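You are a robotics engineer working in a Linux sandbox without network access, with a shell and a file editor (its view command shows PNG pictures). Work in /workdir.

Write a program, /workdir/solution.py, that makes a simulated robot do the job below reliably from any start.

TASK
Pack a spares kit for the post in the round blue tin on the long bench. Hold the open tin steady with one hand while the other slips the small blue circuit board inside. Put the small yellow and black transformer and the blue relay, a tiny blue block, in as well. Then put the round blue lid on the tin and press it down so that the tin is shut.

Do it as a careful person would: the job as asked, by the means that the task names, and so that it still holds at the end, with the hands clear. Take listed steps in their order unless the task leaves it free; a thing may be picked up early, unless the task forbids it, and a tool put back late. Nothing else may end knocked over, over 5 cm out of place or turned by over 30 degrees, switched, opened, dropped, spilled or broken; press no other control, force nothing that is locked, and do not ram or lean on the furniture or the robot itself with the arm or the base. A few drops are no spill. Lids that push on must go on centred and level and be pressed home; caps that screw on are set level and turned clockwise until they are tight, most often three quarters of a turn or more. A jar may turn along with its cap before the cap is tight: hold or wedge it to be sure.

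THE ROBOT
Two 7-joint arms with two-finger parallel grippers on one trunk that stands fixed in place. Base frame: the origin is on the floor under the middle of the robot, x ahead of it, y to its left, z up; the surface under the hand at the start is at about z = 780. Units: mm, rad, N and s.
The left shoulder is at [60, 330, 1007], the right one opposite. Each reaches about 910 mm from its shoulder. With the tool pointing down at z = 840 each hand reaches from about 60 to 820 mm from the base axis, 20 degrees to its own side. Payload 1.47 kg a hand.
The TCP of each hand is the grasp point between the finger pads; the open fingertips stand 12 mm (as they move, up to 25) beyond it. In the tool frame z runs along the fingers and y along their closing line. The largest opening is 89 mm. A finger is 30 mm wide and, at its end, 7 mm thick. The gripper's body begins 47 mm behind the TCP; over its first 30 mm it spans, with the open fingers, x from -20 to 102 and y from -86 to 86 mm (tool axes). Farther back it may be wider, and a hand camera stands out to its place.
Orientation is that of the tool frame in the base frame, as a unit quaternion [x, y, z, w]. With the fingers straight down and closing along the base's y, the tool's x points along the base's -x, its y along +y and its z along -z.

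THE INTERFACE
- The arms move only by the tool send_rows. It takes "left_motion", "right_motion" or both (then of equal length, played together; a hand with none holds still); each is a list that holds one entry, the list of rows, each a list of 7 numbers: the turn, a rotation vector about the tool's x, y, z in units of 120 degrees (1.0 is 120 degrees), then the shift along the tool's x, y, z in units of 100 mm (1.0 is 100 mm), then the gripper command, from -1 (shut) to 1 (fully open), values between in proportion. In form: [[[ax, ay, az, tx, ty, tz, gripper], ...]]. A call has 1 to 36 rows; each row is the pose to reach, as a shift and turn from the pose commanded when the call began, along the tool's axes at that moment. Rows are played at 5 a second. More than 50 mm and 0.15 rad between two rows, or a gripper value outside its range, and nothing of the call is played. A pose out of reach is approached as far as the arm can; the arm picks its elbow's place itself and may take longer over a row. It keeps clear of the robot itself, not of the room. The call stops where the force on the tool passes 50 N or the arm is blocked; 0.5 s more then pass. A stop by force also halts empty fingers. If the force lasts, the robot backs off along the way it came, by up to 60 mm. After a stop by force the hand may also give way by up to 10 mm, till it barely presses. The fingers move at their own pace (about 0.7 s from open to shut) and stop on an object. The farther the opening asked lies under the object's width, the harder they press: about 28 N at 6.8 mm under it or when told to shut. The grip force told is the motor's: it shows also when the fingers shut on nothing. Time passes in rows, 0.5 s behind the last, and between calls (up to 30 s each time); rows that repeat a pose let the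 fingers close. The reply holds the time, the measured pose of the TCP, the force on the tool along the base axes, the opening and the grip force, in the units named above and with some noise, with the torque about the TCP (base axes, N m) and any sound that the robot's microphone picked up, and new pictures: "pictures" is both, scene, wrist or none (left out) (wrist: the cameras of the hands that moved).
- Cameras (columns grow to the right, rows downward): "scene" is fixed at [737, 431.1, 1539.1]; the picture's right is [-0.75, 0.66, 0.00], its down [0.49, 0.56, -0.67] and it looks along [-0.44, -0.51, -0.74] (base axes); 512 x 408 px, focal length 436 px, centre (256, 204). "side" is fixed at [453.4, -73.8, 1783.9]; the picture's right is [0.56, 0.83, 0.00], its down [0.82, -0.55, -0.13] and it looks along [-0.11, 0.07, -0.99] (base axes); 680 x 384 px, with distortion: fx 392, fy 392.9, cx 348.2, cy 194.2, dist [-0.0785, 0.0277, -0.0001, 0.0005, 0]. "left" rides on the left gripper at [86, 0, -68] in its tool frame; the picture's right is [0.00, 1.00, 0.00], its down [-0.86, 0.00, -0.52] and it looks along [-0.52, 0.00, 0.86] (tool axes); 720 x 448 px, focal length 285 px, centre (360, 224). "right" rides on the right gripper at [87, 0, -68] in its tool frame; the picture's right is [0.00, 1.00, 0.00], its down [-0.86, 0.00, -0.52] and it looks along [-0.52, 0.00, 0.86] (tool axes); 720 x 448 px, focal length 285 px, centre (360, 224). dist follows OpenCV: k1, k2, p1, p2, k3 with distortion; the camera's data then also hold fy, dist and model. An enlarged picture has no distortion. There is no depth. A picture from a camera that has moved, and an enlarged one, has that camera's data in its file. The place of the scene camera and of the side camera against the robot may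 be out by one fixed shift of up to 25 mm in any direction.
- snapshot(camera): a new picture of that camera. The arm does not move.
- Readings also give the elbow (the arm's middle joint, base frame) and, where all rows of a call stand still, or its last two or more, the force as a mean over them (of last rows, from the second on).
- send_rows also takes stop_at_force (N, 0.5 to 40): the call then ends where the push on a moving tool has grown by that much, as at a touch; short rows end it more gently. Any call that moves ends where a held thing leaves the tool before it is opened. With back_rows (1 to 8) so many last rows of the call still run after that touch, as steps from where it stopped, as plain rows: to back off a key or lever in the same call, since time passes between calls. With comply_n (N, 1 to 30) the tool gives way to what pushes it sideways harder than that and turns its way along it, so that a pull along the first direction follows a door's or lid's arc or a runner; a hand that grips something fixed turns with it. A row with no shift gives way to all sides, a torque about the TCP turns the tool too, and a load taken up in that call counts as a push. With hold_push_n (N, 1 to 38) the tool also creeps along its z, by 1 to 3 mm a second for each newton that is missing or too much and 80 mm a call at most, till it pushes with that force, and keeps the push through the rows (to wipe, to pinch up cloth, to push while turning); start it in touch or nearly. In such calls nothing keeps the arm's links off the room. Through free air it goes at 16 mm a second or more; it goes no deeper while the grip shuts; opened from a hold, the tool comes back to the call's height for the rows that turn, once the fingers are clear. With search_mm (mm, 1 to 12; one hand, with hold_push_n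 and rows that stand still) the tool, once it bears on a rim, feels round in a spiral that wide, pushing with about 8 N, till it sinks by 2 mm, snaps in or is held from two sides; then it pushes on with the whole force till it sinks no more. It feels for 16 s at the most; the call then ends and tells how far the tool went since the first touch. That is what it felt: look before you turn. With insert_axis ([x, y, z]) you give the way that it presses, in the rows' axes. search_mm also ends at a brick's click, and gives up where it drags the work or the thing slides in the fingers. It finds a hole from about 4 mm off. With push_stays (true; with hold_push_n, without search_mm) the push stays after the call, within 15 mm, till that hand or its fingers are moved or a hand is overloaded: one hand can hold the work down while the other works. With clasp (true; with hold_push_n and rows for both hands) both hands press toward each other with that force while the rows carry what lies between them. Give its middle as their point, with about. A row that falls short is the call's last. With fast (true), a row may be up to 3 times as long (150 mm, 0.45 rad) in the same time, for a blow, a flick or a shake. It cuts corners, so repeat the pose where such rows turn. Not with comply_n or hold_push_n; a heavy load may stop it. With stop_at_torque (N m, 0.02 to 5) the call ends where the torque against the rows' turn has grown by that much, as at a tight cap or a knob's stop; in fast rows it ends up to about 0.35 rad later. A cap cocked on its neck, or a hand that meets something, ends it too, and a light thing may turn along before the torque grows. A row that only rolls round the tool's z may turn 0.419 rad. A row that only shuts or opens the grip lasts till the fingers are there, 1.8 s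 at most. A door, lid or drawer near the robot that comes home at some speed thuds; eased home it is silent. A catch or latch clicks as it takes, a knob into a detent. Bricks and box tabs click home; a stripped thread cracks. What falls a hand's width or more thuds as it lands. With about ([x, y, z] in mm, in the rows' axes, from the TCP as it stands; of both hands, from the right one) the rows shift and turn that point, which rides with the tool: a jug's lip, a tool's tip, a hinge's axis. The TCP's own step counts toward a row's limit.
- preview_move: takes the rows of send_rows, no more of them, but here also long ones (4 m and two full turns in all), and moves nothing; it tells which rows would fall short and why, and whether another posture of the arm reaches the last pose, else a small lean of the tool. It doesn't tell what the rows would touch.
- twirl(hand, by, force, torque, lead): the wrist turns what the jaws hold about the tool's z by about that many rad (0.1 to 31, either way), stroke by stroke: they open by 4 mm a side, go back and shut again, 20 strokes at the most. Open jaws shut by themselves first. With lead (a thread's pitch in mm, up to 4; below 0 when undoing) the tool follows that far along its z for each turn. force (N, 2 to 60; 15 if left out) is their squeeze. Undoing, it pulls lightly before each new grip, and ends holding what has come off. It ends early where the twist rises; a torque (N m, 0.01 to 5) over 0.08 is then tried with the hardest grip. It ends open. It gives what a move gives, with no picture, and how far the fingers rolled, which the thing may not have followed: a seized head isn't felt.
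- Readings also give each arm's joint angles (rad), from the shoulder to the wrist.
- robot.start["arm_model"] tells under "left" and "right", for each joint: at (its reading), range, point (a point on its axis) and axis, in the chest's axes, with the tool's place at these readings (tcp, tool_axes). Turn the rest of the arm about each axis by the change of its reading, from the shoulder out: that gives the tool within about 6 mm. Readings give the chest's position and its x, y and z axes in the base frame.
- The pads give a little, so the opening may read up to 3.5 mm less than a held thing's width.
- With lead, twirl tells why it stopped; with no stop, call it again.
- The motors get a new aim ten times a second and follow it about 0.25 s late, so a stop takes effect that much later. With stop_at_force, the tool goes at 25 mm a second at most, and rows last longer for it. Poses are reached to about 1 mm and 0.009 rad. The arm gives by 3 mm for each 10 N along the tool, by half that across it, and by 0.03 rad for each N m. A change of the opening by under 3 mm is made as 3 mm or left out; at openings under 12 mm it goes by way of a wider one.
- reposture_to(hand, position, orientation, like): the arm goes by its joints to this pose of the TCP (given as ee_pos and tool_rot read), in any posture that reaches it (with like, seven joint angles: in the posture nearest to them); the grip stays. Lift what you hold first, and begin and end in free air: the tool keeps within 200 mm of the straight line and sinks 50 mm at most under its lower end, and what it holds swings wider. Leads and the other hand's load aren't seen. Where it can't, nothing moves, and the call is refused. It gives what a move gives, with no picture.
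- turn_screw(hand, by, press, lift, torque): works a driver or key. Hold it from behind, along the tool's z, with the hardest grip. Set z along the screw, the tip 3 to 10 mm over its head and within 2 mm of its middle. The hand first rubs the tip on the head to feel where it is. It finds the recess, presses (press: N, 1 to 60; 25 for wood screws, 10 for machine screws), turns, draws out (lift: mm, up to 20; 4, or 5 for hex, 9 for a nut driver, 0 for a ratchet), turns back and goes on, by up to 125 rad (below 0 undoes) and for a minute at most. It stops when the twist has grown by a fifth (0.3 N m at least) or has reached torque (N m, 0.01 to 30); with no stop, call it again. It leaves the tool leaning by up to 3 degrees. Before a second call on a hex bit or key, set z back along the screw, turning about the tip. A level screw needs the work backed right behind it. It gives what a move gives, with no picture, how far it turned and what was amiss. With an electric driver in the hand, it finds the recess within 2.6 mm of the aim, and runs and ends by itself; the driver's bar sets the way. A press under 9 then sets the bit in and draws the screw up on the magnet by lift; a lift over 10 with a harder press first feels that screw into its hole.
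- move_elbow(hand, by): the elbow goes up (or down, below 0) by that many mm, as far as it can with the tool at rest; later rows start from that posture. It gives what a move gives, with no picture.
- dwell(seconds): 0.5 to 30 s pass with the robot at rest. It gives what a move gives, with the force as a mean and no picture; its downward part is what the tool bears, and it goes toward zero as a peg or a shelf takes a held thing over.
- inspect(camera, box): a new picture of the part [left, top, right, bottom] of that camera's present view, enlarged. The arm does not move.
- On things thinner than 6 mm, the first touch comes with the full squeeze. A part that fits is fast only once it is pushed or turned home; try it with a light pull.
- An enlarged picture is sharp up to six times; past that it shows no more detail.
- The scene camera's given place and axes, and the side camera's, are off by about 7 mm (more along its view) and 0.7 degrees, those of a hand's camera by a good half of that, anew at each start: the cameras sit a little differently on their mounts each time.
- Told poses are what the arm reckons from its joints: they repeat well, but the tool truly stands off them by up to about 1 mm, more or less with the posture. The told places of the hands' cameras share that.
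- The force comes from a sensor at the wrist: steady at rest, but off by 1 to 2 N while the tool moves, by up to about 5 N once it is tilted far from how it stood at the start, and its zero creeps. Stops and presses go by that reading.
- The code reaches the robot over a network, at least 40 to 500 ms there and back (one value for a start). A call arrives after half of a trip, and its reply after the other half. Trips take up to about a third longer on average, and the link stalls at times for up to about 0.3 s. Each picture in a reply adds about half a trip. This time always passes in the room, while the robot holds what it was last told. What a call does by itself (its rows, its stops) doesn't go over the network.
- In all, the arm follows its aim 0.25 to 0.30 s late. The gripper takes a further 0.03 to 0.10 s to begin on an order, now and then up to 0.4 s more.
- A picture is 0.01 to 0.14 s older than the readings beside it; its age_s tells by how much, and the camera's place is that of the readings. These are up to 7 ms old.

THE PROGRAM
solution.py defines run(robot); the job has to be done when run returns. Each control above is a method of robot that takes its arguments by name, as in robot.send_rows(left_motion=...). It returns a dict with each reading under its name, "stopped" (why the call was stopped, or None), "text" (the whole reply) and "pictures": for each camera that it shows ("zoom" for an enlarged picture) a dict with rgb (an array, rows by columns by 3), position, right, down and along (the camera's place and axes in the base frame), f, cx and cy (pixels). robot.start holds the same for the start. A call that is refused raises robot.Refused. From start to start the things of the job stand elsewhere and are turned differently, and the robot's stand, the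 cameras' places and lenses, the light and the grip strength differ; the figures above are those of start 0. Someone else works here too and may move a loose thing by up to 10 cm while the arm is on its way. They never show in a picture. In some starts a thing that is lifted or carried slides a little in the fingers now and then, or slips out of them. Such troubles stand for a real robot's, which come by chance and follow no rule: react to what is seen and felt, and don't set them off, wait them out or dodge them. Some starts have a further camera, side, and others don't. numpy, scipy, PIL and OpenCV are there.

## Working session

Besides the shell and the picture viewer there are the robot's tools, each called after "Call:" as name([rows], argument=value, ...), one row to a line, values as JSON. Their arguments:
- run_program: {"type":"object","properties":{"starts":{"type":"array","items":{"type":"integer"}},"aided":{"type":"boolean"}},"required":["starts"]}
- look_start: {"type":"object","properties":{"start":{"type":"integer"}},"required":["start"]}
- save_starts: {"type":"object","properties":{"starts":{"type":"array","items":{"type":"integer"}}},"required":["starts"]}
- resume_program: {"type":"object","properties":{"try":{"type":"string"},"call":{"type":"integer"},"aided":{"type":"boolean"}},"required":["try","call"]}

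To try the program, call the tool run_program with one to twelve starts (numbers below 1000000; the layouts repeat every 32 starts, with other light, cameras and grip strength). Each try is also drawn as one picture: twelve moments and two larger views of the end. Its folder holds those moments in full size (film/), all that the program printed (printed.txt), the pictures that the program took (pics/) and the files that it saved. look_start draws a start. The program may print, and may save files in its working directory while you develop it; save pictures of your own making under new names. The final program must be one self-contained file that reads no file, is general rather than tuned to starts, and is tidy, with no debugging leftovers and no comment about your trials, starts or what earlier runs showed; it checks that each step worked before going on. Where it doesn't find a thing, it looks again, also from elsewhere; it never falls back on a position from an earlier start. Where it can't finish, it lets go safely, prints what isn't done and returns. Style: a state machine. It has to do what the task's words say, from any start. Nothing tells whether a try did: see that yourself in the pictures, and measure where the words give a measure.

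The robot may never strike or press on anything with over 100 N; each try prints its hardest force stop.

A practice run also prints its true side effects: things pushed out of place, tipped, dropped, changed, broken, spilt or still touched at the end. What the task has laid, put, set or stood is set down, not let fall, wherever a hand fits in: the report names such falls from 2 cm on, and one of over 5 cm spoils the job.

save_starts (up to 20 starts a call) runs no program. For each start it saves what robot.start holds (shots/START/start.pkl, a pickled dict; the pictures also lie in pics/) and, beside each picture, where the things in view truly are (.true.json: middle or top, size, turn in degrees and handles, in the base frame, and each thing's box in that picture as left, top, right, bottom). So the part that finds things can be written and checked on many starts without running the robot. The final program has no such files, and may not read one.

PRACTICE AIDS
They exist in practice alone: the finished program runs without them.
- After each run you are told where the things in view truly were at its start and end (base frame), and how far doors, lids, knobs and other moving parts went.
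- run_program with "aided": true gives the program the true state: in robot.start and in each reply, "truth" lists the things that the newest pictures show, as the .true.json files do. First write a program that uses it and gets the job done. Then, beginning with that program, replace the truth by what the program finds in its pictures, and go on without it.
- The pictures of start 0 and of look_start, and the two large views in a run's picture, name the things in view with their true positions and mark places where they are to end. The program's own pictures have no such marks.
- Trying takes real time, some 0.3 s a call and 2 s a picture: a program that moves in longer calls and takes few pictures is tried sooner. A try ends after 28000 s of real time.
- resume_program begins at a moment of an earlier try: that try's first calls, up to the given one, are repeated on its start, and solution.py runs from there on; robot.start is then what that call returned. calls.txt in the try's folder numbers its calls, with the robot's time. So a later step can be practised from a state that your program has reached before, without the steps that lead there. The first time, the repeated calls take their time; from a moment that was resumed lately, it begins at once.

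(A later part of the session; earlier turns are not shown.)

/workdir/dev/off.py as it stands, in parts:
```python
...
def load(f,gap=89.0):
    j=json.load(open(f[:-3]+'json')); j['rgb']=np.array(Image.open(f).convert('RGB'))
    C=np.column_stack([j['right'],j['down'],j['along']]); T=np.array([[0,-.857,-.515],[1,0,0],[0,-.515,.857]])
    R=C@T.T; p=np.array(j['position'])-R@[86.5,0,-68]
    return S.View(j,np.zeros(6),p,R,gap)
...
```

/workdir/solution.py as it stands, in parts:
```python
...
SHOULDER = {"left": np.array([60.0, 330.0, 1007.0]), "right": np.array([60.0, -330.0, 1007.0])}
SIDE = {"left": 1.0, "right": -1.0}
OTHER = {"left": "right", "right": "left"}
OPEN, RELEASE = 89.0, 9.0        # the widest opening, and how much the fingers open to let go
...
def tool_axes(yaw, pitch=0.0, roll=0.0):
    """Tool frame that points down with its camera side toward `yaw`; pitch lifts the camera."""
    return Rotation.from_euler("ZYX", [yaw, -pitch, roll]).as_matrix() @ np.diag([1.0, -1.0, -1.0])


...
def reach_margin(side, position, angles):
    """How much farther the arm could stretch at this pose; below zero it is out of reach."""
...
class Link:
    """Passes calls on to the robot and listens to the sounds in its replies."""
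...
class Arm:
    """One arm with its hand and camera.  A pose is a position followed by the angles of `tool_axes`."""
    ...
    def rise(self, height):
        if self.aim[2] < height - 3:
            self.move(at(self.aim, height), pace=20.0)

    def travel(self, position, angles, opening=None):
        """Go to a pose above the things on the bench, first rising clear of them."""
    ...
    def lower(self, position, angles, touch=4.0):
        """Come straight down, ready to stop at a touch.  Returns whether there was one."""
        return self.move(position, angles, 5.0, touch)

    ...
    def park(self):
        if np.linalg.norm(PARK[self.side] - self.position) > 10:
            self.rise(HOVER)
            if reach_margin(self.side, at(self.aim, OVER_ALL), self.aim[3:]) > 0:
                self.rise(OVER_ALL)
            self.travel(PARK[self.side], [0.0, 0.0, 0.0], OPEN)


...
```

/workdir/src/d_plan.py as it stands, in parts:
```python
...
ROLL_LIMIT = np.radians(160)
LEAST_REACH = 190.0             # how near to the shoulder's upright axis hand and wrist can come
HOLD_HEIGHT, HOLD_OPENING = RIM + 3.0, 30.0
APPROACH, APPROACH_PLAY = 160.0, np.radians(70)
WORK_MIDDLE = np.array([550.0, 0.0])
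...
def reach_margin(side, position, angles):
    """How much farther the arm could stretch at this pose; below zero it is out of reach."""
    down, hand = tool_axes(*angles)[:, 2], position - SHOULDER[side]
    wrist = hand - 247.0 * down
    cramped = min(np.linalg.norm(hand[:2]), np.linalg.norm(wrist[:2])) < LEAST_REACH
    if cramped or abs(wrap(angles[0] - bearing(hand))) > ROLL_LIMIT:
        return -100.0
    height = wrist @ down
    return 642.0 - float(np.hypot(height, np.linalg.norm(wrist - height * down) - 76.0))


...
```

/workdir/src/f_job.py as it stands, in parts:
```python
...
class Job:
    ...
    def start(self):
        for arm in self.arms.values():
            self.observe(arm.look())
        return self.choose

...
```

```bash
cd /workdir && ls runs/038_start26014 && grep -n -i -E "short|reach|itself|clear" runs/038_start26014/calls.txt | head -10 | cut -c1-400; sed -n 200,330p runs/038_start26014/dbg.txt | grep -v truth | cut -c1-170 | head -90; cat dev/hook.py | head -60
```

```text
calls.txt
dbg.txt
film
film.png
log.pkl
pics
printed.txt
solution.py
       find_part pot [ 408.5 -300. ] yaw4 m0.19 size[ 76.  76. 100.]
       find_part board [ 311.7 -259.3] yaw358 m0.76 size[100.  60.  12.]
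       plan_touch left [ 311.7 -259.3  813.3] [-66.9   0.    0. ] op0.0 w0.0 sc8.0 room0.0 awkFalse
       plan_shift [ 326.7 -233.4  813.3]
 75 280.6 send_ l n11 fNone p[ 310.4 -259.4  920.4] a[-66.9  -0.2  -0.3] F[-0.2  0.1 -0.1] g0.0   
 76 285.4 send_ l n20 f4.0 p[ 310.1 -259.4  821.5] a[-66.8  -0.1  -0.2] F[-0.2  0.  -0.1] g0.0   
 77 288.8 send_ l n13 f3.0 p[ 311.2 -260.   809.4] a[-66.8  -0.1  -0.2] F[-0.6 -0.3  0.4] g0.0   stopped in row 13 (left hand): the force on the tool changed by as much a
 78 293.6 send_ l n20 fNone p[ 324.8 -235.7  809.2] a[-67.2   0.3   0.1] F[-1.6 -1.6  5.5] g0.0   
 79 295.5 send_ l n6 fNone p[ 325.7 -232.8  915.3] a[-67.    0.1   0.1] F[-0.4  0.  -0.4] g0.0   
 80 296.5 send_ l n1 fNone p[ 326.  -233.4  920.4] a[-67.    0.1   0.2] F[-0.3  0.1 -0.4] g0.0   
 81 298.0 send_ l n1 fNone p[ 327.2 -233.5  920.4] a[-67.    0.1   0.2] F[-0.4 -0.2 -0.4] g88.3   
 82 298.0 snaps l n0 fNone p[ 327.2 -233.5  920.4] a[-67.    0.1   0.2] F[-0.4 -0.2 -0.4] g88.3   
       find_tin [ 346.4 -100.9] s0.61
       find_part pot [ 409. -296.] yaw27 m0.54 size[ 76.  76. 100.]
       find_part board [ 325.7 -234.5] yaw358 m0.68 size[100.  60.  12.]
       find_part transformer [553.6  52.4] yaw116 m0.87 size[42. 34. 30.]
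== choose board
== plan_part board
       plan_grasp left [ 282.3 -232.6  805.1] [-2.5 24.   0. ] op69.0 w60.0 sc-27.6 room-9.6 awkTrue
       plan_hold right [ 331.7 -195.3  868. ] [-8.9  0.   0. ] op30.0 w5.0 sc15.1 room0.0 awkFalse
       plan_grasp left [ 286.4 -232.7  803.5] [-2.5 12.   0. ] op80.0 w60.0 sc-45.8 room-23.1 awkTrue
       plan_grasp right [ 286.4 -232.7  803.5] [-2.5 12.   0. ] op69.0 w60.0 sc-39.8 room-19.3 awkTrue
       plan_hold left [361.2  -6.6 868. ] [171.1   0.    0. ] op30.0 w5.0 sc31.3 room0.0 awkFalse
       plan_grasp right [ 286.4 -232.7  803.5] [-2.5 12.   0. ] op69.0 w60.0 sc-39.8 room-19.3 awkTrue
== pick_part board
 83 302.2 send_ l n12 fNone p[ 282.8 -233.   920.4] a[-2.5 24.  -0.4] F[ 0.   0.2 -0.4] g88.3   
 84 302.2 snaps l n0 fNone p[ 282.8 -233.   920.4] a[-2.5 24.  -0.4] F[ 0.   0.2 -0.4] g88.3   
       find_part pot [ 408.9 -300.3] yaw27 m0.52 size[ 76.  76. 100.]
       find_part board [ 326.  -234.2] yaw358 m0.75 size[100.  60.  12.]
       plan_grasp left [ 282.6 -232.3  805.1] [-2.5 24.   0. ] op69.0 w60.0 sc-28.3 room-10.0 awkTrue
 85 303.8 send_ l n1 fNone p[ 282.4 -232.1  920.3] a[-2.6 23.8  0.1] F[ 0.  -0.1 -0.4] g68.4   
 86 308.8 send_ l n20 f4.0 p[ 282.7 -232.6  825.5] a[-2.7 23.8  0.2] F[ 0.2 -0.3 -0.3] g68.4   stopped in row 20 (left hand): the force on the tool changed by as much as 
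 87 309.7 send_ l n1 fNone p[ 282.9 -232.8  827.7] a[-2.6 23.8  0.2] F[-0.2 -0.4 -0.7] g68.4   
 88 309.7 snaps l n0 fNone p[ 282.9 -232.8  827.7] a[-2.6 23.8  0.2] F[-0.2 -0.4 -0.7] g68.4   
 89 311.4 send_ l n3 fNone p[ 282.8 -232.8  827.6] a[-2.6 23.8  0.2] F[-0.1 -0.5 -0.6] g68.4   
!! SETBACK a finger met something on the way down
== recover board
 90 313.2 send_ l n5 fNone p[ 282.2 -232.1  920.1] a[-2.6 23.7  0.1] F[ 0.   0.1 -0.5] g68.4   
 91 314.9 send_ l n4 fNone p[ 281.9 -232.4 1000.4] a[-2.7 23.8  0.2] F[-0.1 -0.2 -0.6] g68.4   
 92 319.4 send_ l n15 fNone p[ 268.2  329.9 1098.9] a[-0.1  0.3 -0.2] F[-0.5 -0.2 -0.3] g88.3   
 93 321.2 move_ l n0 fNone p[ 268.1  330.  1099.7] a[ 0.3  0.3 -0.2] F[-0.4  0.  -0.4] g88.3 ('ELBOW', array([ 0.3, -0.9, -0.1]), [-134.2, 392.9, 1223.9])  
 94 326.7 send_ l n20 fNone p[ 388.4  186.6 1115. ] a[-144.3    0.    -0.3] F[-0.2  0.2 -0.2] g88.3   
 95 328.5 send_ l n5 fNone p[ 419.2  150.1 1119. ] a[179.7   0.2   0.2] F[-0.4  0.1 -0.6] g88.3   
 96 329.8 move_ l n0 fNone p[ 419.1  150.4 1118.8] a[179.8   0.2   0.2] F[-0.4 -0.1 -0.3] g88.3 ('ELBOW', array([ 1. , -0.3, -0.5]), [61.1, 370.9, 1301.9])  
 97 329.8 snaps l n0 fNone p[ 419.1  150.4 1118.8] a[179.8   0.2   0.2] F[-0.4 -0.1 -0.3] g88.3   
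       find_tin [ 347.7 -101. ] s0.59
       find_lid [400.4 198.9]
       find_part pot [ 405.8 -291.6] yaw38 m0.20 size[ 76.  76. 100.]
       find_part board [ 603.9 -249.7] yaw306 m0.24 size[100.  60.  12.]
       find_part transformer [552.3  51.8] yaw120 m0.80 size[42. 34. 30.]
       find_part relay [ 571.  -229.4] yaw44 m0.87 size[28. 16. 20.]
== choose board
== plan_part board
       plan_grasp left [ 282.6 -232.3  805.1] [-2.5 24.   0. ] op69.0 w60.0 sc-30.7 room-8.9 awkTrue
       plan_hold right [ 333.  -195.3  868. ] [-8.9  0.   0. ] op30.0 w5.0 sc15.1 room0.0 awkFalse
       plan_grasp left [ 286.8 -232.5  803.5] [-2.5 12.   0. ] op80.0 w60.0 sc-46.0 room-23.2 awkTrue
       plan_grasp right [ 286.8 -232.5  803.5] [-2.5 12.   0. ] op69.0 w60.0 sc-38.9 room-18.7 awkTrue
       plan_hold left [362.5  -6.6 868. ] [171.1   0.    0. ] op30.0 w5.0 sc31.2 room0.0 awkFalse
       plan_grasp right [ 286.8 -232.5  803.5] [-2.5 12.   0. ] op69.0 w60.0 sc-38.9 room-18.7 awkTrue
== drag_board board
 98 335.7 send_ l n20 fNone p[ 323.2 -123.1  974.9] a[-53.3  17.1   0.5] F[-0.4  0.4  0.1] g88.3   
 99 338.1 send_ l n8 fNone p[ 284.6 -232.3  918.4] a[-2.2 23.9  0.2] F[-0.2  0.4 -0.2] g88.3   
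100 339.0 send_ l n1 fNone p[ 282.3 -232.   920.5] a[-2.6 24.1 -0.3] F[-0.1 -0.4 -0.5] g88.3   
101 339.0 snaps l n0 fNone p[ 282.3 -232.   920.5] a[-2.6 24.1 -0.3] F[-0.1 -0.4 -0.5] g88.3   
       find_part pot [ 408.8 -300.4] yaw354 m0.52 size[ 76.  76. 100.]
       find_part board [ 326.7 -234.5] yaw358 m0.76 size[100.  60.  12.]
       plan_touch left [ 326.7 -234.5  813.3] [-79.7   0.    0. ] op0.0 w0.0 sc7.7 room0.0 awkFalse
       plan_shift [ 352.7 -219.5  813.3]
102 343.3 send_ l n14 fNone p[ 326.2 -234.6  920.2] a[-79.9  -0.1   0.2] F[-0.9 -0.6 -0.2] g0.0   
103 348.0 send_ l n20 f4.0 p[ 326.7 -234.8  821.2] a[-79.7  -0.1   0.3] F[ 0.1  0.  -0.4] g0.0   
104 351.4 send_ l n13 f3.0 p[ 326.9 -235.2  809.7] a[-79.7  -0.1   0.3] F[-0.3  0.4  0.5] g0.0   stopped in row 13 (left hand): the force on the tool changed by as much a
105 356.2 send_ l n20 fNone p[ 350.3 -221.7  809.6] a[-80.    0.6  -0.1] F[-2.3 -2.   4.8] g0.0   
106 358.1 send_ l n6 fNone p[ 352.4 -219.1  915. ] a[-79.8   0.2  -0.4] F[-0.3  0.1 -0.3] g0.0   
107 359.1 send_ l n1 fNone p[ 352.7 -219.2  920.7] a[-79.8   0.3  -0.4] F[-0.4 -0.5 -0.3] g0.0   
108 360.6 send_ l n1 fNone p[ 353.  -220.1  920.4] a[-79.8   0.2   0.1] F[-0.4 -0.1 -0.3] g88.3   
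109 360.6 snaps l n0 fNone p[ 353.  -220.1  920.4] a[-79.8   0.2   0.1] F[-0.4 -0.1 -0.3] g88.3   
       find_tin [348.3 -93.9] s0.56
       find_part pot [ 416.5 -293.1] yaw10 m0.59 size[ 76.  76. 100.]
       find_part board [ 349.5 -222.3] yaw356 m0.60 size[100.  60.  12.]
       find_part relay [ 571.4 -228.1] yaw38 m0.83 size[28. 16. 20.]
== choose board
== plan_part board
       plan_grasp left [ 388.7 -225.   803.5] [176.  12.   0.] op69.0 w60.0 sc-53.2 room-27.7 awkTrue
       plan_hold right [ 259.6 -129.3  868. ] [-248.2    0.     0. ] op30.0 w5.0 sc15.8 room0.0 awkFalse
       plan_grasp left [ 388.7 -225.   803.5] [176.  12.   0.] op69.0 w60.0 sc-53.2 room-27.7 awkTrue
       plan_grasp right [ 388.7 -225.   803.5] [176.  12.   0.] op69.0 w60.0 sc-53.5 room-27.7 awkTrue
       plan_hold left [362.    0.6 868. ] [171.8   0.    0. ] op30.0 w5.0 sc30.5 room0.0 awkFalse
       plan_grasp right [ 388.7 -225.   803.5] [176.  12.   0.] op69.0 w60.0 sc-53.5 room-27.7 awkTrue
== pick_part board
110 363.4 send_ l n4 fNone p[ 353.2 -220.2 1000.8] a[-79.8   0.1   0.1] F[-0.3 -0.2 -0.2] g88.3   


# ======== dev hook
import pickle as _pk, time as _tm, traceback as _tb
np.set_printoptions(precision=1,suppress=True,linewidth=220)
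class _Proxy:
    def __init__(s,r): s._r=r; s.log=[]; s.T={}; s.f=open('dbg.txt','w'); s.state=''; s.job=None; s.n=0; s.st=dict(r.start); s._t(r.start)
    def _t(s,r):
        for t in r.get('truth') or []:
            if t['centre'][2]!=806 or t['centre'][1]>-450: s.T[t['name']]=t
    def say(s,*a): print(*a,file=s.f,flush=True)
    def __getattr__(s,k):
        a=getattr(s._r,k)
        if k in('start','Refused'): return a
        def call(**kw):
            r0=a(**kw); s._t(r0); s.n+=1; s.st.pop('heard',0); s.st.pop('stopped',0); s.st.update(r0); r=s.st
            hs=[h for h in SIDE if h+'_motion' in kw or h in(kw.get('camera'),kw.get('hand'))] or [s.job.grasp.side if s.job.grasp else 'left']
            h=hs[0]; ang=np.degrees(tool_angles(Rotation.from_quat(r[h+'_tool_rot']).as_matrix()))
            s.say(f"{s.n:3d} {r['clock']:.1f} {k[:5]} {h[0]} n{len(kw.get(h+'_motion',[[]])[0])} f{kw.get('stop_at_force')} p{np.array(r[h+'_ee_pos'])} a{ang} F{np.array(r[h+'_force'])} g{r[h+'_finger_gap']}",('ELBOW',np.array(r[h+'_joint angles'])[:3],r[h+'_elbow']) if k=='move_elbow' else '',r.get('heard',''),r.get('stopped') or '')
            if k=='snapshot':
                s.log.append(dict(tag=s.state,n=s.n,cam=h,pic=r['pictures'][h],mount=s.job.arms[h].mount.copy(),st={k:v for k,v in r.items() if k not in('pictures','arm_model')}))
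                if r.get('truth'): s.say('      truth',[(t['name'][:7],t['centre'],t['yaw'],t['tilt']) for t in r['truth'] if t['name'] in('timing board','transformer','relay','biscuit tin','lid') and t['centre'][1]>-450])
            return r0
        return call
def run(robot):
    p=_Proxy(robot); job=p.job=Job(p); g=globals()
    def wrapstate(name):
        f=getattr(job,name)
        def w(*a,**k):
            p.state=name; p.say('==',name,job.task)
            try: return f(*a,**k)
            except Setback as e: p.say('!! SETBACK',e); raise
        w.__name__=name; setattr(job,name,w)
    for n in 'start choose calibrate seek_part sweep_wall drag_board hold_tin plan_part pick_part shift_part place_part check_part pick_lid fit_lid press_lid check_lid shift_lid recover finish'.split():
        if hasattr(job,n): wrapstate(n)
    def short(x):
        if isinstance(x,Part): return f"{x.name} {x.xy} yaw{np.degrees(x.yaw)%360:.0f} m{x.match:.2f} size{x.size}"
        if isinstance(x,Rim): return f"{x.xy} s{x.support:.2f}"
        if isinstance(x,float): return f'{x:.2f}'
        if isinstance(x,Grasp): return f"{x.side} {x.position} {np.degrees(x.angles)} op{x.opening} w{x.width} sc{x.score:.1f} room{x.room:.1f} awk{x.awkward}"
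        if isinstance(x,tuple): return ' '.join(short(y) for y in x)
        if isinstance(x,np.ndarray): return np.array2string(x,precision=3 if np.abs(x).max()<=1 else 1)
        return str(x)
    def trace(name):
        f=g[name]
        def w(*a,**k):
            r=f(*a,**k)
            if r is not None: p.say('      ',name,short(r))
            return r
        g[name]=w
    for n in 'find_tin find_held_tin find_lid find_part find_tilted_lid solve_mount plan_grasp plan_hold plan_setting plan_shift plan_touch plan_approach'.split(): trace(n)
    lih=job.lid_in_hand
    def lih2(arm):
        r=lih(arm); p.say('       lid_in_hand',short(r)); return r
    job.lid_in_hand=lih2
    if 'EXTRA' in g: g['EXTRA'](job,p)
    try: job.run()
    except Exception: _tb.print_exc(); p.say(_tb.format_exc())
    _pk.dump(p.log,open('log.pkl','wb'))
```

```bash
cd /workdir && cat > dev/probe1.py <<'EOF'

def run(robot):
    link=Link(robot); arms={s:Arm(link,s) for s in SIDE}
    arms['right'].park(); a=arms['left']
    def prev(pos,ang):
        goal=np.append(pos,ang); frame=tool_axes(*a.aim[3:])
        poses=np.linspace(a.aim,goal,7)[1:]
        rows=[[*Rotation.from_matrix(frame.T@tool_axes(*p[3:])).as_rotvec()/np.radians(120),*(p[:3]-a.aim[:3])@frame/100,1.0] for p in poses]
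        r=robot.preview_move(left_motion=[np.array(rows).tolist()])
        print(np.round(pos),np.round(np.degrees(ang)),'margin %.0f'%reach_margin('left',np.array(pos,float),ang),r['text'][:420].replace('\n',' | '))
    for x,y,pitch in ((268,-258,24),(268,-200,24),(268,-100,24),(300,-258,24),(250,-258,0),(250,-258,12)):
        ang=np.radians([-2.5,pitch,0])
        try:
            a.travel(np.array([x,y,1000.]),ang,OPEN)
            print('elbow',a.elbow,a.joints)
            prev([x,y,805],ang)
        except Setback as e: print('setback',e)
EOF
cat src/*.py dev/probe1.py > solution.py && python -m py_compile solution.py
```

```text
(no output)
```

Call:
run_program(starts=[14], aided=true)

```text
start 14: the program ran to its end; ended at 22 s after 16 calls; force stops 0; side effects: none; picture: runs/039_start14/film.png
truly, at the start (base frame, mm): timing board middle [554.0, -100.0, 786.0], turned 102.0 degrees; biscuit tin middle [359.0, -42.0, 822.0], turned 171.0 degrees; transformer middle [520.0, 73.0, 795.0], turned 109.0 degrees; relay middle [460.0, -219.0, 790.0], turned 6.0 degrees; yellow pot middle [350.0, -290.0, 830.0], turned 180.0 degrees; lid middle [350.0, 200.0, 797.0], turned 180.0 degrees
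truly, at the end (base frame, mm): timing board middle [554.0, -100.0, 786.0], turned 102.0 degrees; biscuit tin middle [359.0, -42.0, 822.0], turned 171.0 degrees; transformer middle [520.0, 73.0, 795.0], turned 109.0 degrees; relay middle [460.0, -219.0, 790.0], turned 6.0 degrees; yellow pot middle [350.0, -290.0, 830.0], turned 180.0 degrees; power board middle [490.0, -580.0, 813.0], turned -87.0 degrees; timing board middle [380.0, -760.0, 806.0], turned -85.0 degrees
elbow [  42.  -164.1  245.1] [1.29, 0.429, 0.103, 1.447, -0.487, 1.21, 1.503]
[ 268 -258  805] [-2. 24.  0.] margin 124 every row is in reach
elbow [  32.  -112.1  274. ] [1.248, 0.225, 0.105, 1.735, -0.483, 1.115, 1.506]
[ 268 -200  805] [-2. 24.  0.] margin 181 every row is in reach
elbow [  3.9 -23.  297. ] [1.19, -0.099, 0.089, 2.129, -0.463, 1.018, 1.463]
[ 268 -100  805] [-2. 24.  0.] margin 278 every row is in reach
elbow [  53.8 -168.   239.8] [1.225, 0.459, 0.124, 1.408, -0.496, 1.201, 1.454]
[ 300 -258  805] [-2. 24.  0.] margin 117 every row is in reach
elbow [  76.  -175.1  227.9] [1.096, 0.524, 0.236, 1.25, -0.117, 1.379, 1.278]
[ 250 -258  805] [-2.  0.  0.] margin 98 every row is in reach
elbow [  57.  -167.1  240.1] [1.187, 0.461, 0.192, 1.361, -0.295, 1.286, 1.389]
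[ 250 -258  805] [-2. 12.  0.] margin 115 every row is in reach
```

```bash
cd /workdir && cat > dev/probe1.py <<'EOF'

def run(robot):
    link=Link(robot); arms={s:Arm(link,s) for s in SIDE}
    call=link.call; last={}
    def c(k,**kw):
        r=call(k,**kw); last['t']=r['text']; return r
    link.call=c
    arms['right'].park(); a=arms['left']
    for x,y,pitch in ((268,-258,24),(283,-233,24),(250,-200,24),(250,-258,12),(235,-258,12),(240,-280,0),(240,-100,24)):
        ang=np.radians([-2.5,pitch,0])
        try:
            a.travel(np.array([x,y,960.]),ang,40)
            a.lower(np.array([x,y,812.]),ang)
            e=''
        except Setback as ex: e=str(ex)+' || '+last['t'][:200].replace('\n',' | ')
        w=a.position-247*a.axes[:,2]
        print(x,y,pitch,a.position.round(),'wrist to other shoulder',np.linalg.norm((w-SHOULDER['right'])[:2]).round(),w.round(),e)
        a.rise(960)
EOF
cat src/*.py dev/probe1.py > solution.py && python -m py_compile solution.py
```

```text
(no output)
```

Call:
run_program(starts=[14], aided=true)

```text
start 14: the program ran to its end; ended at 88 s after 32 calls; force stops 0; side effects: none; picture: runs/040_start14/film.png
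truly, at the start (base frame, mm): timing board middle [554.0, -100.0, 786.0], turned 102.0 degrees; biscuit tin middle [359.0, -42.0, 822.0], turned 171.0 degrees; transformer middle [520.0, 73.0, 795.0], turned 109.0 degrees; relay middle [460.0, -219.0, 790.0], turned 6.0 degrees; yellow pot middle [350.0, -290.0, 830.0], turned 180.0 degrees; lid middle [350.0, 200.0, 797.0], turned 180.0 degrees
truly, at the end (base frame, mm): timing board middle [554.0, -100.0, 786.0], turned 102.0 degrees; biscuit tin middle [359.0, -42.0, 822.0], turned 171.0 degrees; transformer middle [520.0, 73.0, 795.0], turned 109.0 degrees; relay middle [460.0, -219.0, 790.0], turned 6.0 degrees; yellow pot middle [350.0, -290.0, 830.0], turned 180.0 degrees; lid middle [350.0, 200.0, 797.0], turned 180.0 degrees; power board middle [490.0, -580.0, 813.0], turned -87.0 degrees; timing board middle [380.0, -760.0, 806.0], turned -85.0 degrees
268 -258 24 [ 268. -258.  812.] wrist to other shoulder 131.0 [ 167. -254. 1037.] 
283 -233 24 [ 283. -233.  811.] wrist to other shoulder 160.0 [ 183. -227. 1037.] 
250 -200 24 [ 250. -200.  812.] wrist to other shoulder 161.0 [ 149. -196. 1038.] 
250 -258 12 [ 250. -257.  812.] wrist to other shoulder 158.0 [ 199. -255. 1053.] 
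235 -258 12 [ 235. -258.  812.] wrist to other shoulder 144.0 [ 183. -257. 1053.] 
240 -280 0 [ 240. -280.  812.] wrist to other shoulder 188.0 [ 241. -279. 1059.] 
240 -100 24 [ 240. -100.  812.] wrist to other shoulder 248.0 [ 140.  -95. 1038.]
```

```bash
cd /workdir && sed -n 90,102p runs/038_start26014/calls.txt | cut -c1-330; python - <<'EOF'
import pickle,numpy as np
L=pickle.load(open('runs/038_start26014/log.pkl','rb'))
for e in L:
    if e['n'] in (32,45,59,84,88):
        s=e['st']; print(e['n'],s['left_joint angles'],s['left_elbow'],s['right_joint angles'],s['right_elbow'])
import glob
s=pickle.load(open(sorted(glob.glob('shots/*/start.pkl'))[0],'rb'))
print([j['range'] for j in s['arm_model']['left']['joints']] if 'joints' in s['arm_model']['left'] else s['arm_model']['left'])
EOF
```

```text
90 169.0 s send_rows
91 169.2 s snapshot
92 173.4 s send_rows
93 174.9 s move_elbow
94 180.2 s send_rows
95 180.4 s snapshot
96 182.3 s send_rows
97 186.5 s send_rows
98 188.0 s send_rows
99 189.8 s send_rows
100 193.5 s send_rows
101 194.7 s move_elbow
102 199.5 s send_rows
32 [0.93, 0.557, 0.55, 1.552, -0.773, 1.147, 1.723] [152.9, 159.0, 1231.9] [-0.457, -0.777, -0.112, 2.295, -0.079, 1.618, -0.538] [-93.9, -260.9, 1252.9]
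45 [1.389, 0.48, -0.038, 1.597, -0.471, 1.002, 1.562] [95.0, 151.0, 1242.9] [-0.456, -0.777, -0.11, 2.293, -0.079, 1.618, -0.538] [-94.1, -261.0, 1252.0]
59 [1.663, 0.518, -0.401, 1.597, -0.257, 0.953, 1.419] [63.0, 142.2, 1238.0] [-0.456, -0.777, -0.11, 2.293, -0.079, 1.618, -0.538] [-94.1, -261.0, 1252.2]
84 [1.484, 0.41, -0.195, 1.716, -0.403, 0.925, 1.492] [85.0, 168.1, 1254.7] [-0.456, -0.777, -0.112, 2.293, -0.079, 1.618, -0.536] [-93.9, -260.9, 1253.0]
88 [1.504, 0.553, -0.236, 1.78, -0.414, 0.737, 1.562] [85.1, 134.0, 1228.9] [-0.456, -0.777, -0.112, 2.293, -0.079, 1.618, -0.536] [-94.0, -260.9, 1251.8]
{'at': [0.7744, -0.22724, -0.10542, 1.80537, -0.02391, 1.56259, -2.46999], 'range': [[-3.05433, 3.05433], [-2.02458, 2.05949], [-3.05433, 3.05433], [-0.05236, 3.15905], [-3.05433, 3.05433], [-1.65806, 3.10669], [-3.05433, 3.05433]], 'point': [[60.0, 330.0, 0.0], [60.0, 330.0, 0.0], [12.8, 376.2, 285.5], [53.0, 344.5, 297.2], [322.7, 132.4, 371.8], [322.7, 132.4, 371.8], [382.2, 85.1, 274.8]], 'axis': [[0.0, 0.0, -1.0], [0.6993, 0.7148, 0.0], [0.1611, -0.1576, -0.9743], [0.6222, 0.7825, -0.0237], [-0.7826, 0.6225, 0.0085], [0.6225, 0.7826, 0.0002], [0.0001, -0.0004, 1.0]], 'slides': [False, False, False, False, False, False, False], 'tcp': [382.2, 85.2, 125.0], 'tool_axes': [[-1.0, 0.0004, 0.0001], [0.0004, 1.0, 0.0004], [-0.0001, 0.0004, -1.0]]}
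```

```bash
cd /workdir && python - <<'EOF'
p='src/d_plan.py'; s=open(p).read()
s=s.replace("""LEAST_REACH = 190.0             # how near to the shoulder's upright axis hand and wrist can come
""","""LEAST_REACH = 190.0             # how near to the shoulder's upright axis hand and wrist can come
SHOULDER_ROOM = 155.0           # and how near the wrist can come to the other shoulder's
""")
s=s.replace("""    cramped = min(np.linalg.norm(hand[:2]), np.linalg.norm(wrist[:2])) < LEAST_REACH
""","""    cramped = (min(np.linalg.norm(hand[:2]), np.linalg.norm(wrist[:2])) < LEAST_REACH
               or np.linalg.norm((wrist + SHOULDER[side] - SHOULDER[OTHER[side]])[:2]) < SHOULDER_ROOM)
""")
open(p,'w').write(s)
EOF
./mk.sh final; awk 'length>120' solution.py | wc -l; grep -n -i -E "truth|debug|start [0-9]|open\(" solution.py; cat src/b_view.py src/c_parts.py
```

```text
1599 solution.py
0

# -------------------------------------------------------------------- vision

class View:
    """One picture of a hand camera, with that camera's mount correction applied."""

    def __init__(self, picture, mount, tool_position, tool_rotation, gap):
        self.rgb = np.asarray(picture["rgb"], np.float32)
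        self.f, self.centre = float(picture["f"]), np.array([picture["cx"], picture["cy"]]) - 0.5
        if picture.get("dist") is not None:
            lens = np.array([[self.f, 0, self.centre[0]], [0, picture.get("fy", self.f), self.centre[1]], [0, 0, 1]])
            plain = np.array([[self.f, 0, self.centre[0]], [0, self.f, self.centre[1]], [0, 0, 1]])
            self.rgb = cv2.undistort(self.rgb, lens, np.asarray(picture["dist"], float), None, plain)
        self.told_position = np.asarray(picture["position"], float)
        self.told_axes = np.column_stack([picture["right"], picture["down"], picture["along"]])
        self.tool_position, self.tool_rotation = tool_position, tool_rotation
        self.correct(mount)
        self.clear = self._clear_of_fingers(gap, 7.0 if not np.any(mount) else 2.5)
        self.blue, self.vivid_blue, self.yellow, self.green, self.light = self._colours()

    @cached_property
    def dark(self):
        """How much darker than the picture's bright parts each pixel's strongest colour is."""
        level = cv2.GaussianBlur(self.rgb, (0, 0), 0.7).max(-1) + 10
        return np.log(np.percentile(level, 95) / level).astype(np.float32)

    def correct(self, mount):
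        self.position = self.told_position + self.told_axes @ mount[:3]
        self.axes = self.told_axes @ turn(mount[3:])

    def project(self, points):
        local = (np.asarray(points) - self.position) @ self.axes
        depth = np.maximum(local[..., 2:], 1e-3)
        return local[..., :2] / depth * self.f + self.centre

    def rays(self, pixels):
        flat = (np.asarray(pixels, float) - self.centre) / self.f
        return np.concatenate([flat, np.ones(flat.shape[:-1] + (1,))], -1) @ self.axes.T

    def on_plane(self, pixels, z):
        """Where the rays through these pixels meet a level plane, as x and y."""
        rays = self.rays(pixels)
        return self.position[:2] + rays[..., :2] * (z - self.position[2]) / np.minimum(rays[..., 2:], -1e-3)

    @staticmethod
    def sample(image, pixels):
        return map_coordinates(image, [pixels[..., 1], pixels[..., 0]], order=1, cval=0.0)

    def plan(self, images, z, corner, shape, step):
        """The images as seen from straight above on a level plane; rows run along x."""
        x, y = np.meshgrid(corner[0] + step * np.arange(shape[0]), corner[1] + step * np.arange(shape[1]),
                           indexing="ij")
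        pixels = np.clip(self.project(np.stack([x, y, np.full_like(x, z)], -1)), -10, 2000).astype(np.float32)
        return [cv2.remap(image, pixels[..., 0], pixels[..., 1], cv2.INTER_LINEAR) for image in images]

    def _clear_of_fingers(self, gap, margin):
        clear = np.ones(self.rgb.shape[:2], np.float32)
        for box in hand_boxes(gap)[0] + [((-27, 27), (-52, 52), (-60, -46))]:
            corners = box_corners([(low - margin, high + margin) for low, high in box])
            pixels = np.clip(self.project(corners @ self.tool_rotation.T + self.tool_position), -3000, 3000)
            cv2.fillConvexPoly(clear, cv2.convexHull(pixels.astype(np.int32)), 0.0)
        clear[[0, 1, -2, -1], :] = 0.0
        clear[:, [0, 1, -2, -1]] = 0.0
        return clear

    def _colours(self):
        """Blue (also with shadows played down), yellow, green and brightness, against the bench's grey."""
        smooth = cv2.GaussianBlur(self.rgb, (0, 0), 0.7)
        pixels = smooth[::4, ::4][self.clear[::4, ::4] > 0]
        greys = pixels[(np.ptp(pixels, axis=1) < 0.42 * pixels.max(1)) & (pixels.max(1) > 25) & (pixels.max(1) < 240)]
        cast = np.median(greys / greys.mean(1, keepdims=True), 0) if len(greys) > 200 else np.ones(3)
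        red, green, blue = np.moveaxis(smooth / np.clip(cast, 0.85, 1.15).astype(np.float32), -1, 0)
        return ((blue - red) / (blue + red + 25), (blue - red) / (blue + red + 250),
                (np.minimum(red, green) - blue) / (green + blue + 40),
                (green - np.maximum(red, blue)) / (green + 40), self.rgb.mean(-1))


@dataclass
class Rim:
    xy: np.ndarray
    support: float              # the share of the whole outline that was seen and fits
    pixels: np.ndarray


SEARCH_CORNER, SEARCH_SHAPE, SEARCH_STEP = (30.0, -660.0), (300, 440), 3.0


def disc(radius, step):
    span = np.arange(-int(radius / step) - 2, int(radius / step) + 3) * step
    return np.meshgrid(span, span, indexing="ij")


def round_kernel(radius):
    return cv2.getStructuringElement(cv2.MORPH_ELLIPSE, (2 * radius + 1,) * 2)


def best_cell(score):
    cell = np.unravel_index(np.argmax(score), score.shape)
    return np.array(SEARCH_CORNER) + SEARCH_STEP * np.array(cell), float(score[cell])


def outline_peaks(view, outline, reach, response):
    """For each point of a closed outline in the picture, the strongest response across it."""
    tangent = np.roll(outline, -1, 0) - np.roll(outline, 1, 0)
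    tangent /= np.linalg.norm(tangent, axis=1, keepdims=True) + 1e-9
    normal = tangent[:, ::-1] * [1, -1]
    normal *= np.sign(np.median(np.sum(normal * (outline - np.median(outline, 0)), 1)))
    offsets = np.arange(-reach - 4, reach + 4.01, 0.25)
    lines = outline[:, None] + offsets[None, :, None] * normal[:, None]
    strength = response([lines + shift * tangent[:, None] for shift in (-1.5, -0.5, 0.5, 1.5)])[:, 16:-16]
    peak = np.argmax(strength, 1)
    index = np.arange(len(outline))
    found = lines[index, peak + 16]
    usable = (peak > 0) & (peak < strength.shape[1] - 1) & (view.sample(view.clear, found) > 0.99)
    return found, strength[index, peak] * usable


def ring(xy, radius, z, count=180):
    angles = np.linspace(0, 2 * np.pi, count, endpoint=False)
    return np.column_stack([xy[0] + radius * np.cos(angles), xy[1] + radius * np.sin(angles), np.full(count, z)])


def consensus_circle(points, radius, slack, tolerance):
    """The circle of about this radius that most of the points lie on."""
    trios = points[np.random.default_rng(0).integers(len(points), size=(300, 3))]
    matrix = np.concatenate([2 * trios, np.ones((len(trios), 3, 1))], -1)
    keep = np.abs(np.linalg.det(matrix)) > 1000
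    solved = np.linalg.solve(matrix[keep], np.sum(trios[keep] ** 2, -1)[..., None])[..., 0]
    radii = np.sqrt(np.maximum(solved[:, 2] + np.sum(solved[:, :2] ** 2, 1), 0))
    misses = np.abs(np.linalg.norm(points - solved[:, None, :2], axis=-1) - radii[:, None])
    votes = np.sum(misses < tolerance, 1) * (np.abs(radii - radius) < slack)
    if not len(votes) or votes.max() < 20:
        return None
    best = np.argmax(votes)
    return np.array([*solved[best, :2], radii[best]])


def trace_rim(view, guess):
    """Fit the thin bright line on top of the tin's wall, starting from a rough centre."""
    def ridge(lines):
        level = gaussian_filter1d(np.mean([view.sample(view.light, line) for line in lines], 0), 1.5, axis=1)
        inner, outer = np.roll(level, 10, 1), np.roll(level, -10, 1)
        return np.where(level > np.maximum(inner, outer), level - (inner + outer) / 2, 0.0)

    scale = (view.position[2] - RIM) / view.f
    circle = np.array([*guess, RIM_LINE])
    for reach in (round(9 / scale), 2.5):
        pixels, strength = outline_peaks(view, view.project(ring(circle, circle[2], RIM)), reach, ridge)
        pixels = pixels[strength > 10]
        if len(pixels) < 30:
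            return None
        points = view.on_plane(pixels, RIM)
        circle = consensus_circle(points, RIM_LINE, 9.0, 1.2 * scale)
        if circle is None:
            return None
        fit = least_squares(lambda c: np.linalg.norm(points - c[:2], axis=1) - c[2], circle,
                            loss="cauchy", f_scale=0.5 * scale)
        circle, good = fit.x, np.abs(fit.fun) < 1.2 * scale
    return Rim(circle[:2], good.sum() / 180, pixels[good])


def find_tin(view):
    """The open tin: a ring of the rim's size at the rim's height whose inside is not blue."""
    smooth = cv2.GaussianBlur(view.light, (0, 0), 0.8)
    ridges = np.clip((smooth - cv2.medianBlur(smooth, 5)) / 6, 0, 1) * view.clear
    light, ridges, blue, clear = view.plan([smooth, cv2.dilate(ridges, np.ones((2, 2))), view.blue, view.clear],
                                           RIM, SEARCH_CORNER, SEARCH_SHAPE, SEARCH_STEP)
    gradient = cv2.Sobel(light, cv2.CV_32F, 0, 1) + 1j * cv2.Sobel(light, cv2.CV_32F, 1, 0)
    edges = gradient ** 2 / (np.abs(gradient) ** 2 + 40 ** 2) * cv2.erode(clear, np.ones((3, 3)))
    x, y = disc(RIM_LINE + 6, SEARCH_STEP)
    band = np.exp(-0.5 * ((np.hypot(x, y) - RIM_LINE) / 2.5) ** 2)
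    band /= band.sum()
    inside = np.hypot(x, y) < RIM_LINE - 8
    score = (fftconvolve(edges, band * np.exp(-2j * np.arctan2(y, x)), "same").real + fftconvolve(ridges, band, "same")
             - fftconvolve((blue > 0.25) * 1.0, inside / inside.sum(), "same"))
    rim = trace_rim(view, best_cell(score)[0])
    return rim if rim and rim.support > 0.3 else None


def find_held_tin(view, guess):
    """The tin's middle as the hand that pinches its wall sees it: the pinch may swing the tin round itself."""
    pinch = view.tool_position[:2]
    inward, facing = bearing(guess - pinch), bearing(view.position[:2] - guess)
    middles = pinch + WALL_RADIUS * heading(inward + np.radians(np.arange(-12, 12.1, 0.25))).T
    spokes = heading(facing + np.radians(np.linspace(-15, 25, 40))).T

    def blue(radius):
        points = middles[:, None] + radius * spokes
        return view.sample(view.blue, view.project(np.dstack([points, np.full(points.shape[:2], RIM)]))).mean(1)

    step = blue(RIM_LINE + 1.0) - blue(RIM_LINE - 1.0)
    return middles[np.argmax(step)] if step.max() > 0.05 else None


def blue_edge(view):
    def response(lines):
        level = np.mean([view.sample(view.blue, line) for line in lines], 0)
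        return -gaussian_filter1d(level, 3.0, axis=1, order=1) * 4
    return response


def lid_miss(view, pixels, centre, axis):
    """How far outside the lid's skirt the rays through these pixels pass."""
    rays, start = view.rays(pixels), view.position - centre
    rise, height = rays @ axis, start @ axis
    across, offset = rays - rise[:, None] * axis, start - height * axis
    nearest = -(across @ offset) / np.maximum(np.sum(across ** 2, 1), 1e-9)
    nearest = np.clip(nearest, (LID_EDGE - height) / rise, -height / rise)
    return np.linalg.norm(offset + nearest[:, None] * across, axis=1) - LID_RADIUS


def lid_outline(view, centre, axis):
    """The lid's silhouette in the picture: the skirt's lower edge near by, its shoulder elsewhere."""
    spokes = ring((0, 0), 1.0, 0.0) @ tilt_onto(axis).T
    facing = spokes @ (view.position - centre) > LID_RADIUS
    return view.project(centre + LID_RADIUS * spokes + np.where(facing, 0.0, LID_EDGE)[:, None] * axis)


def fit_lid_pose(views, edges, centre, axis, softness, free=True):
    """Fit the lid to edge pixels of each view; unless it is `free`, it keeps its height and tilt.

    Returns the middle of the skirt's lower edge, the lid's axis and the miss of each pixel.
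    """
    def unpack(p):
        return (centre + p[:3], turn(at(p[3:], 0) / LID_RADIUS) @ axis) if free else (centre + at(p, 0), axis)

    def misses(p):
        return np.concatenate([lid_miss(view, pixels, *unpack(p)) for view, pixels in zip(views, edges)] + [0.02 * p])

    fit = least_squares(misses, np.zeros(5 if free else 2), loss="cauchy", f_scale=softness)
    return *unpack(fit.x), np.abs(fit.fun[:-len(fit.x)])


def trace_lid(views, centre, axis=UP, free=True):
    """Draw the lid's outline onto the blue edges near it.  Returns its pose and the share of the outline that fits."""
    scale = (views[0].position[2] - centre[2] - LID_EDGE) / views[0].f
    for reach, softness in ((round(14 / scale), 3.0), (round(5 / scale), 1.0), (3.0, 0.6)):
        peaks = [outline_peaks(view, lid_outline(view, centre, axis), reach, blue_edge(view)) for view in views]
        edges = [pixels[strength > 0.02] for pixels, strength in peaks]
        if min(map(len, edges)) < 30:
            return centre, axis, 0.0
        centre, axis, misses = fit_lid_pose(views, edges, centre, axis, softness * max(scale, 0.6), free)
    return centre, axis, np.sum(misses < 2.0 * max(scale, 0.6)) / (180 * len(views))


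def blue_disc(view, z):
    """The middle of the best blue disc of the lid's size at this height with little blue round it, and its score."""
    blue, clear = view.plan([np.clip((view.blue - 0.06) / 0.1, 0, 1), view.clear], z,
                            SEARCH_CORNER, SEARCH_SHAPE, SEARCH_STEP)
    x, y = disc(LID_RADIUS + 25, SEARCH_STEP)
    inside, around = np.hypot(x, y) < LID_RADIUS, np.abs(np.hypot(x, y) - LID_RADIUS - 14) < 10
    return best_cell(fftconvolve((2 * blue - 1) * clear, inside / inside.sum(), "same")
                     - fftconvolve(blue * clear, around / around.sum(), "same"))


def find_lid(view):
    """The middle of the lid where it lies flat on the bench."""
    xy, fill = blue_disc(view, BENCH + LID_EDGE / 2)
    if fill < 0.4:
        return None
    centre, _, support = trace_lid([view], at(xy, BENCH), free=False)
    return centre[:2] if support > 0.35 else None


def find_tilted_lid(views):
    """The lid's pose and support however it lies, perhaps on the tin or leaning against it."""
    near, _ = max((blue_disc(view, RIM - 25) for view in views), key=lambda found: found[1])
    edges = []
    for view in views:
        mask = cv2.morphologyEx(((view.blue > 0.12) * view.clear).astype(np.uint8), cv2.MORPH_OPEN, round_kernel(3))
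        patches = cv2.findContours(mask, cv2.RETR_EXTERNAL, cv2.CHAIN_APPROX_NONE)[0]
        pixels = np.concatenate([np.zeros((0, 2))] + [patch[::5, 0] for patch in patches if len(patch) > 200])
        edges.append(pixels[view.sample(cv2.erode(view.clear, round_kernel(3)), pixels) > 0.99])
    guesses = [(at(near, height), UP) for height in (BENCH, RIM)]
    guesses += [(at(near, BENCH + 55), turn(at(heading(way), 0) / 2) @ UP) for way in np.arange(6) * np.pi / 3]
    fits = [trace_lid(views, *fit_lid_pose(views, edges, *guess, 6.0)[:2]) for guess in guesses]
    return max(fits, key=lambda fit: fit[2])


def solve_mount(views, rims):
    """The camera's shift and turn on its mount that make all these views of the rim agree."""
    spread = np.array([6.0, 6.0, 6.0, 0.01, 0.01, 0.01])

    def misses(p):
        out = [0.3 * p[:6]]
        for view, rim in zip(views, rims):
            view.correct(p[:6] * spread)
            radial = np.linalg.norm(view.on_plane(rim.pixels, RIM) - p[6:], axis=1) - RIM_LINE
            out.append(radial * 0.15)
        return np.concatenate(out)

    fit = least_squares(misses, [0] * 6 + list(np.mean([rim.xy for rim in rims], 0)))
    mount = fit.x[:6] * spread
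    return mount, fit.x[6:], float(np.sqrt(np.mean(misses(fit.x)[6:] ** 2)) / 0.15)



def solid(x, y, z, bevel=0.0):
    """Corner points of a box with these ranges, its edges cut back by the bevel."""
    corners = box_corners((x, y, z))
    inward = np.sign(corners.mean(0) - corners) * bevel
    return np.concatenate([corners + inward * (1 - axis) for axis in np.eye(3)]) if bevel else corners


def drum(xy, radius, low, high):
    return np.concatenate([ring(xy, radius, low, 48), ring(xy, radius, high, 48)])


# Each part as convex solids about its middle, with whether a solid has the part's colour:
# first its base, then what stands on that.  The black block is all that shows of a transformer
# that lies upside down in the tin.
BOARD_FITTINGS = [((-39, -5), (21, 28)), ((5, 39), (21, 28)), ((-46, -10), (0, 12)), ((0, 16), (-8, 8)),
                  ((-10, 20), (-26, -18)), ((28, 40), (-20, -8))]
PART_MODEL = {
    "board": [(solid((-50, 50), (-30, 30), (-2, -1)), True)]
             + [(solid(x, y, (-1, 1)), False) for x, y in BOARD_FITTINGS],
    "transformer": [(solid((-21, 21), (-17, 17), (-15, -12)), False),
                    (solid((-16, 16), (-16.5, -2), (-9, 12), 3.5), True),
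                    (solid((-21, 21), (-5.5, 5.5), (-12, 15)), False),
                    (solid((-16, 16), (2, 16.5), (-9, 12), 3.5), True)],
    "relay": [(solid((-14, 14), (-8, 8), (-10, 10)), True)],
    "pot": [(drum((0, 0), 37, -50, 50), True)],
    "black block": [(solid((-21, 21), (-17, 17), (12, 15)), True), (solid((-21, 21), (-5.5, 5.5), (-15, 12)), True)]}
UPRIGHT, ON_SIDE, ON_END, ON_BACK = np.eye(3), turn([np.pi / 2, 0, 0]), turn([0, np.pi / 2, 0]), turn([np.pi, 0, 0])
TOPPLED = {"board": (ON_BACK,), "transformer": (ON_SIDE, ON_END, ON_BACK), "relay": (ON_SIDE, ON_END)}
TOPPLED_ODDS = 0.95             # a toppled pose has to fit clearly better than the upright one


@dataclass
class Part:
    name: str
    xy: np.ndarray
    yaw: float
    base: float                 # height of what it lies on
    rest: np.ndarray            # which of its sides it lies on
    match: float = 0.0          # how well its outline fits the picture, up to 1

    @property
    def size(self):
        return np.abs(self.rest @ PART_SIZE[self.name])

    @property
    def centre(self):
        return at(self.xy, self.base + self.size[2] / 2)

    def corners(self, margin=0.0):
        half = self.size / 2 + margin
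        return self.centre + box_corners(np.column_stack([-half, half])) @ turn([0, 0, self.yaw]).T

    def solids_from(self, eye):
        """Its solids in the base frame, the hindmost first."""
        axes = turn([0, 0, self.yaw]) @ self.rest
        eye = (eye - self.centre) @ axes
        base, *others = PART_MODEL[self.name]
        others.sort(key=lambda other: -abs(other[0][:, 1].mean() - eye[1]))
        solids = [base, *others] if eye[2] > base[0][:, 2].max() else [*others, base]
        return [(self.centre + corners @ axes.T, coloured) for corners, coloured in solids]


def paint(image, pixels, value):
    hull = cv2.convexHull(np.round(np.clip(pixels, -4000, 4000) * 16).astype(np.int32))
    cv2.fillConvexPoly(image, hull, value, cv2.LINE_8, 4)


def part_colour(view, name, rest):
    """The part's colour as a picture, and by how much it has to stand out from its surroundings."""
    if name == "board" and rest is ON_BACK:
        return view.green, 0.12
    if name == "black block":
        return view.dark, 0.7
    return {"board": (view.vivid_blue, 0.04), "relay": (view.vivid_blue, 0.075)}.get(name, (view.yellow, 0.24))


def fit_part(view, known, part):
    """Slide and turn a part's outline over its colour near where `part` lies; `known` marks the pixels that count."""
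    colour, contrast = part_colour(view, part.name, part.rest)
    reach, z = np.hypot(*part.size[:2]) / 2, part.centre[2]
    step = max(0.7, reach / 45)
    rim, slack = round(4 / step), round(0.5 * reach / step)
    half = round((reach + part.size[2] * 0.7) / step) + rim
    cells, border = 2 * half + 1, slack + 6
    patch, plain = view.plan([colour, known], z, part.xy - step * (half + border), (cells + 2 * border,) * 2, step)
    plain = (plain > 0.99).astype(np.float32)
    if plain.sum() < 100:
        return part
    patch = cv2.morphologyEx(patch, cv2.MORPH_CLOSE, round_kernel(round(2.2 / step)))
    evidence = np.clip((patch - np.median(patch[plain > 0]) - contrast) * 2.5 / contrast, -1, 1) * plain

    def best_shift(guess, slack):
        inside = np.zeros((2 * cells, 2 * cells), np.uint8)
        for corners, coloured in guess.solids_from(view.position):
            flat = view.on_plane(view.project(corners), z) - guess.xy
            paint(inside, (2 * (flat / step + half) + 0.5)[:, ::-1], 255 * coloured)
        inside = cv2.resize(inside, (cells, cells), interpolation=cv2.INTER_AREA).astype(np.float32) / 255
        around = cv2.dilate(inside, round_kernel(rim)) - inside
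        inside, around = inside / max(inside.sum(), 1), around / max(around.sum(), 1)
        first = np.round((guess.xy - part.xy) / step).astype(int) + border - slack
        window = tuple(slice(start, start + cells + 2 * slack) for start in first)
        scores = cv2.matchTemplate(evidence[window], (inside - around) / 2, cv2.TM_CCORR)
        row, column = np.unravel_index(np.argmax(scores), scores.shape)
        return replace(guess, xy=guess.xy + step * (np.array([row, column]) - slack), match=float(scores[row, column]))

    best, two_fold = part, part.name != "board" and part.rest is UPRIGHT
    for turns, shift in ((np.arange(0, 180 if two_fold else 360, 12), slack),
                         (np.arange(-8, 9, 4), 4), (np.arange(-3, 4, 1.5), 2)):
        best = max((best_shift(replace(best, yaw=best.yaw + angle), shift) for angle in np.radians(turns)),
                   key=lambda guess: guess.match)
    return best


def colour_patches(view, mask, z, bridge):
    """Middles and areas of a mask's patches on a level plane, with gaps of `bridge` closed."""
    step = SEARCH_STEP / 2
    plan = view.plan([mask.astype(np.float32)], z, SEARCH_CORNER, [2 * cells for cells in SEARCH_SHAPE], step)[0]
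    plan = cv2.morphologyEx((plan > 0.5).astype(np.uint8), cv2.MORPH_CLOSE, round_kernel(round(bridge / 2 / step)))
    _, _, stats, middles = cv2.connectedComponentsWithStats(plan)
    return np.array(SEARCH_CORNER) + step * middles[1:, ::-1], stats[1:, cv2.CC_STAT_AREA] * step ** 2


def find_part(view, name, known, base=BENCH, rests=(UPRIGHT,)):
    """The best match for a part lying at this height, among the patches of its colour and about its size."""
    length, width, height = PART_SIZE[name]
    fits = []
    for rest in rests:
        colour, contrast = part_colour(view, name, rest)
        middles, areas = colour_patches(view, (colour > max(contrast, 0.075)) & (known > 0), base + height / 2,
                                        {"board": 8, "transformer": 16}.get(name, 3))
        misfit = np.abs(np.log(areas / (length * width)))
        if name != "pot":
            misfit[np.any((middles < WORK_AREA[0]) | (middles > WORK_AREA[1]), axis=1)] = np.inf
        for index in np.argsort(misfit)[:5]:
            if misfit[index] < 1.6:
                part = fit_part(view, known, Part(name, middles[index], 0.0, base, rest))
                fits.append(part if rest is UPRIGHT else replace(part, match=TOPPLED_ODDS * part.match))
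    return max(fits, key=lambda part: part.match, default=None)
```

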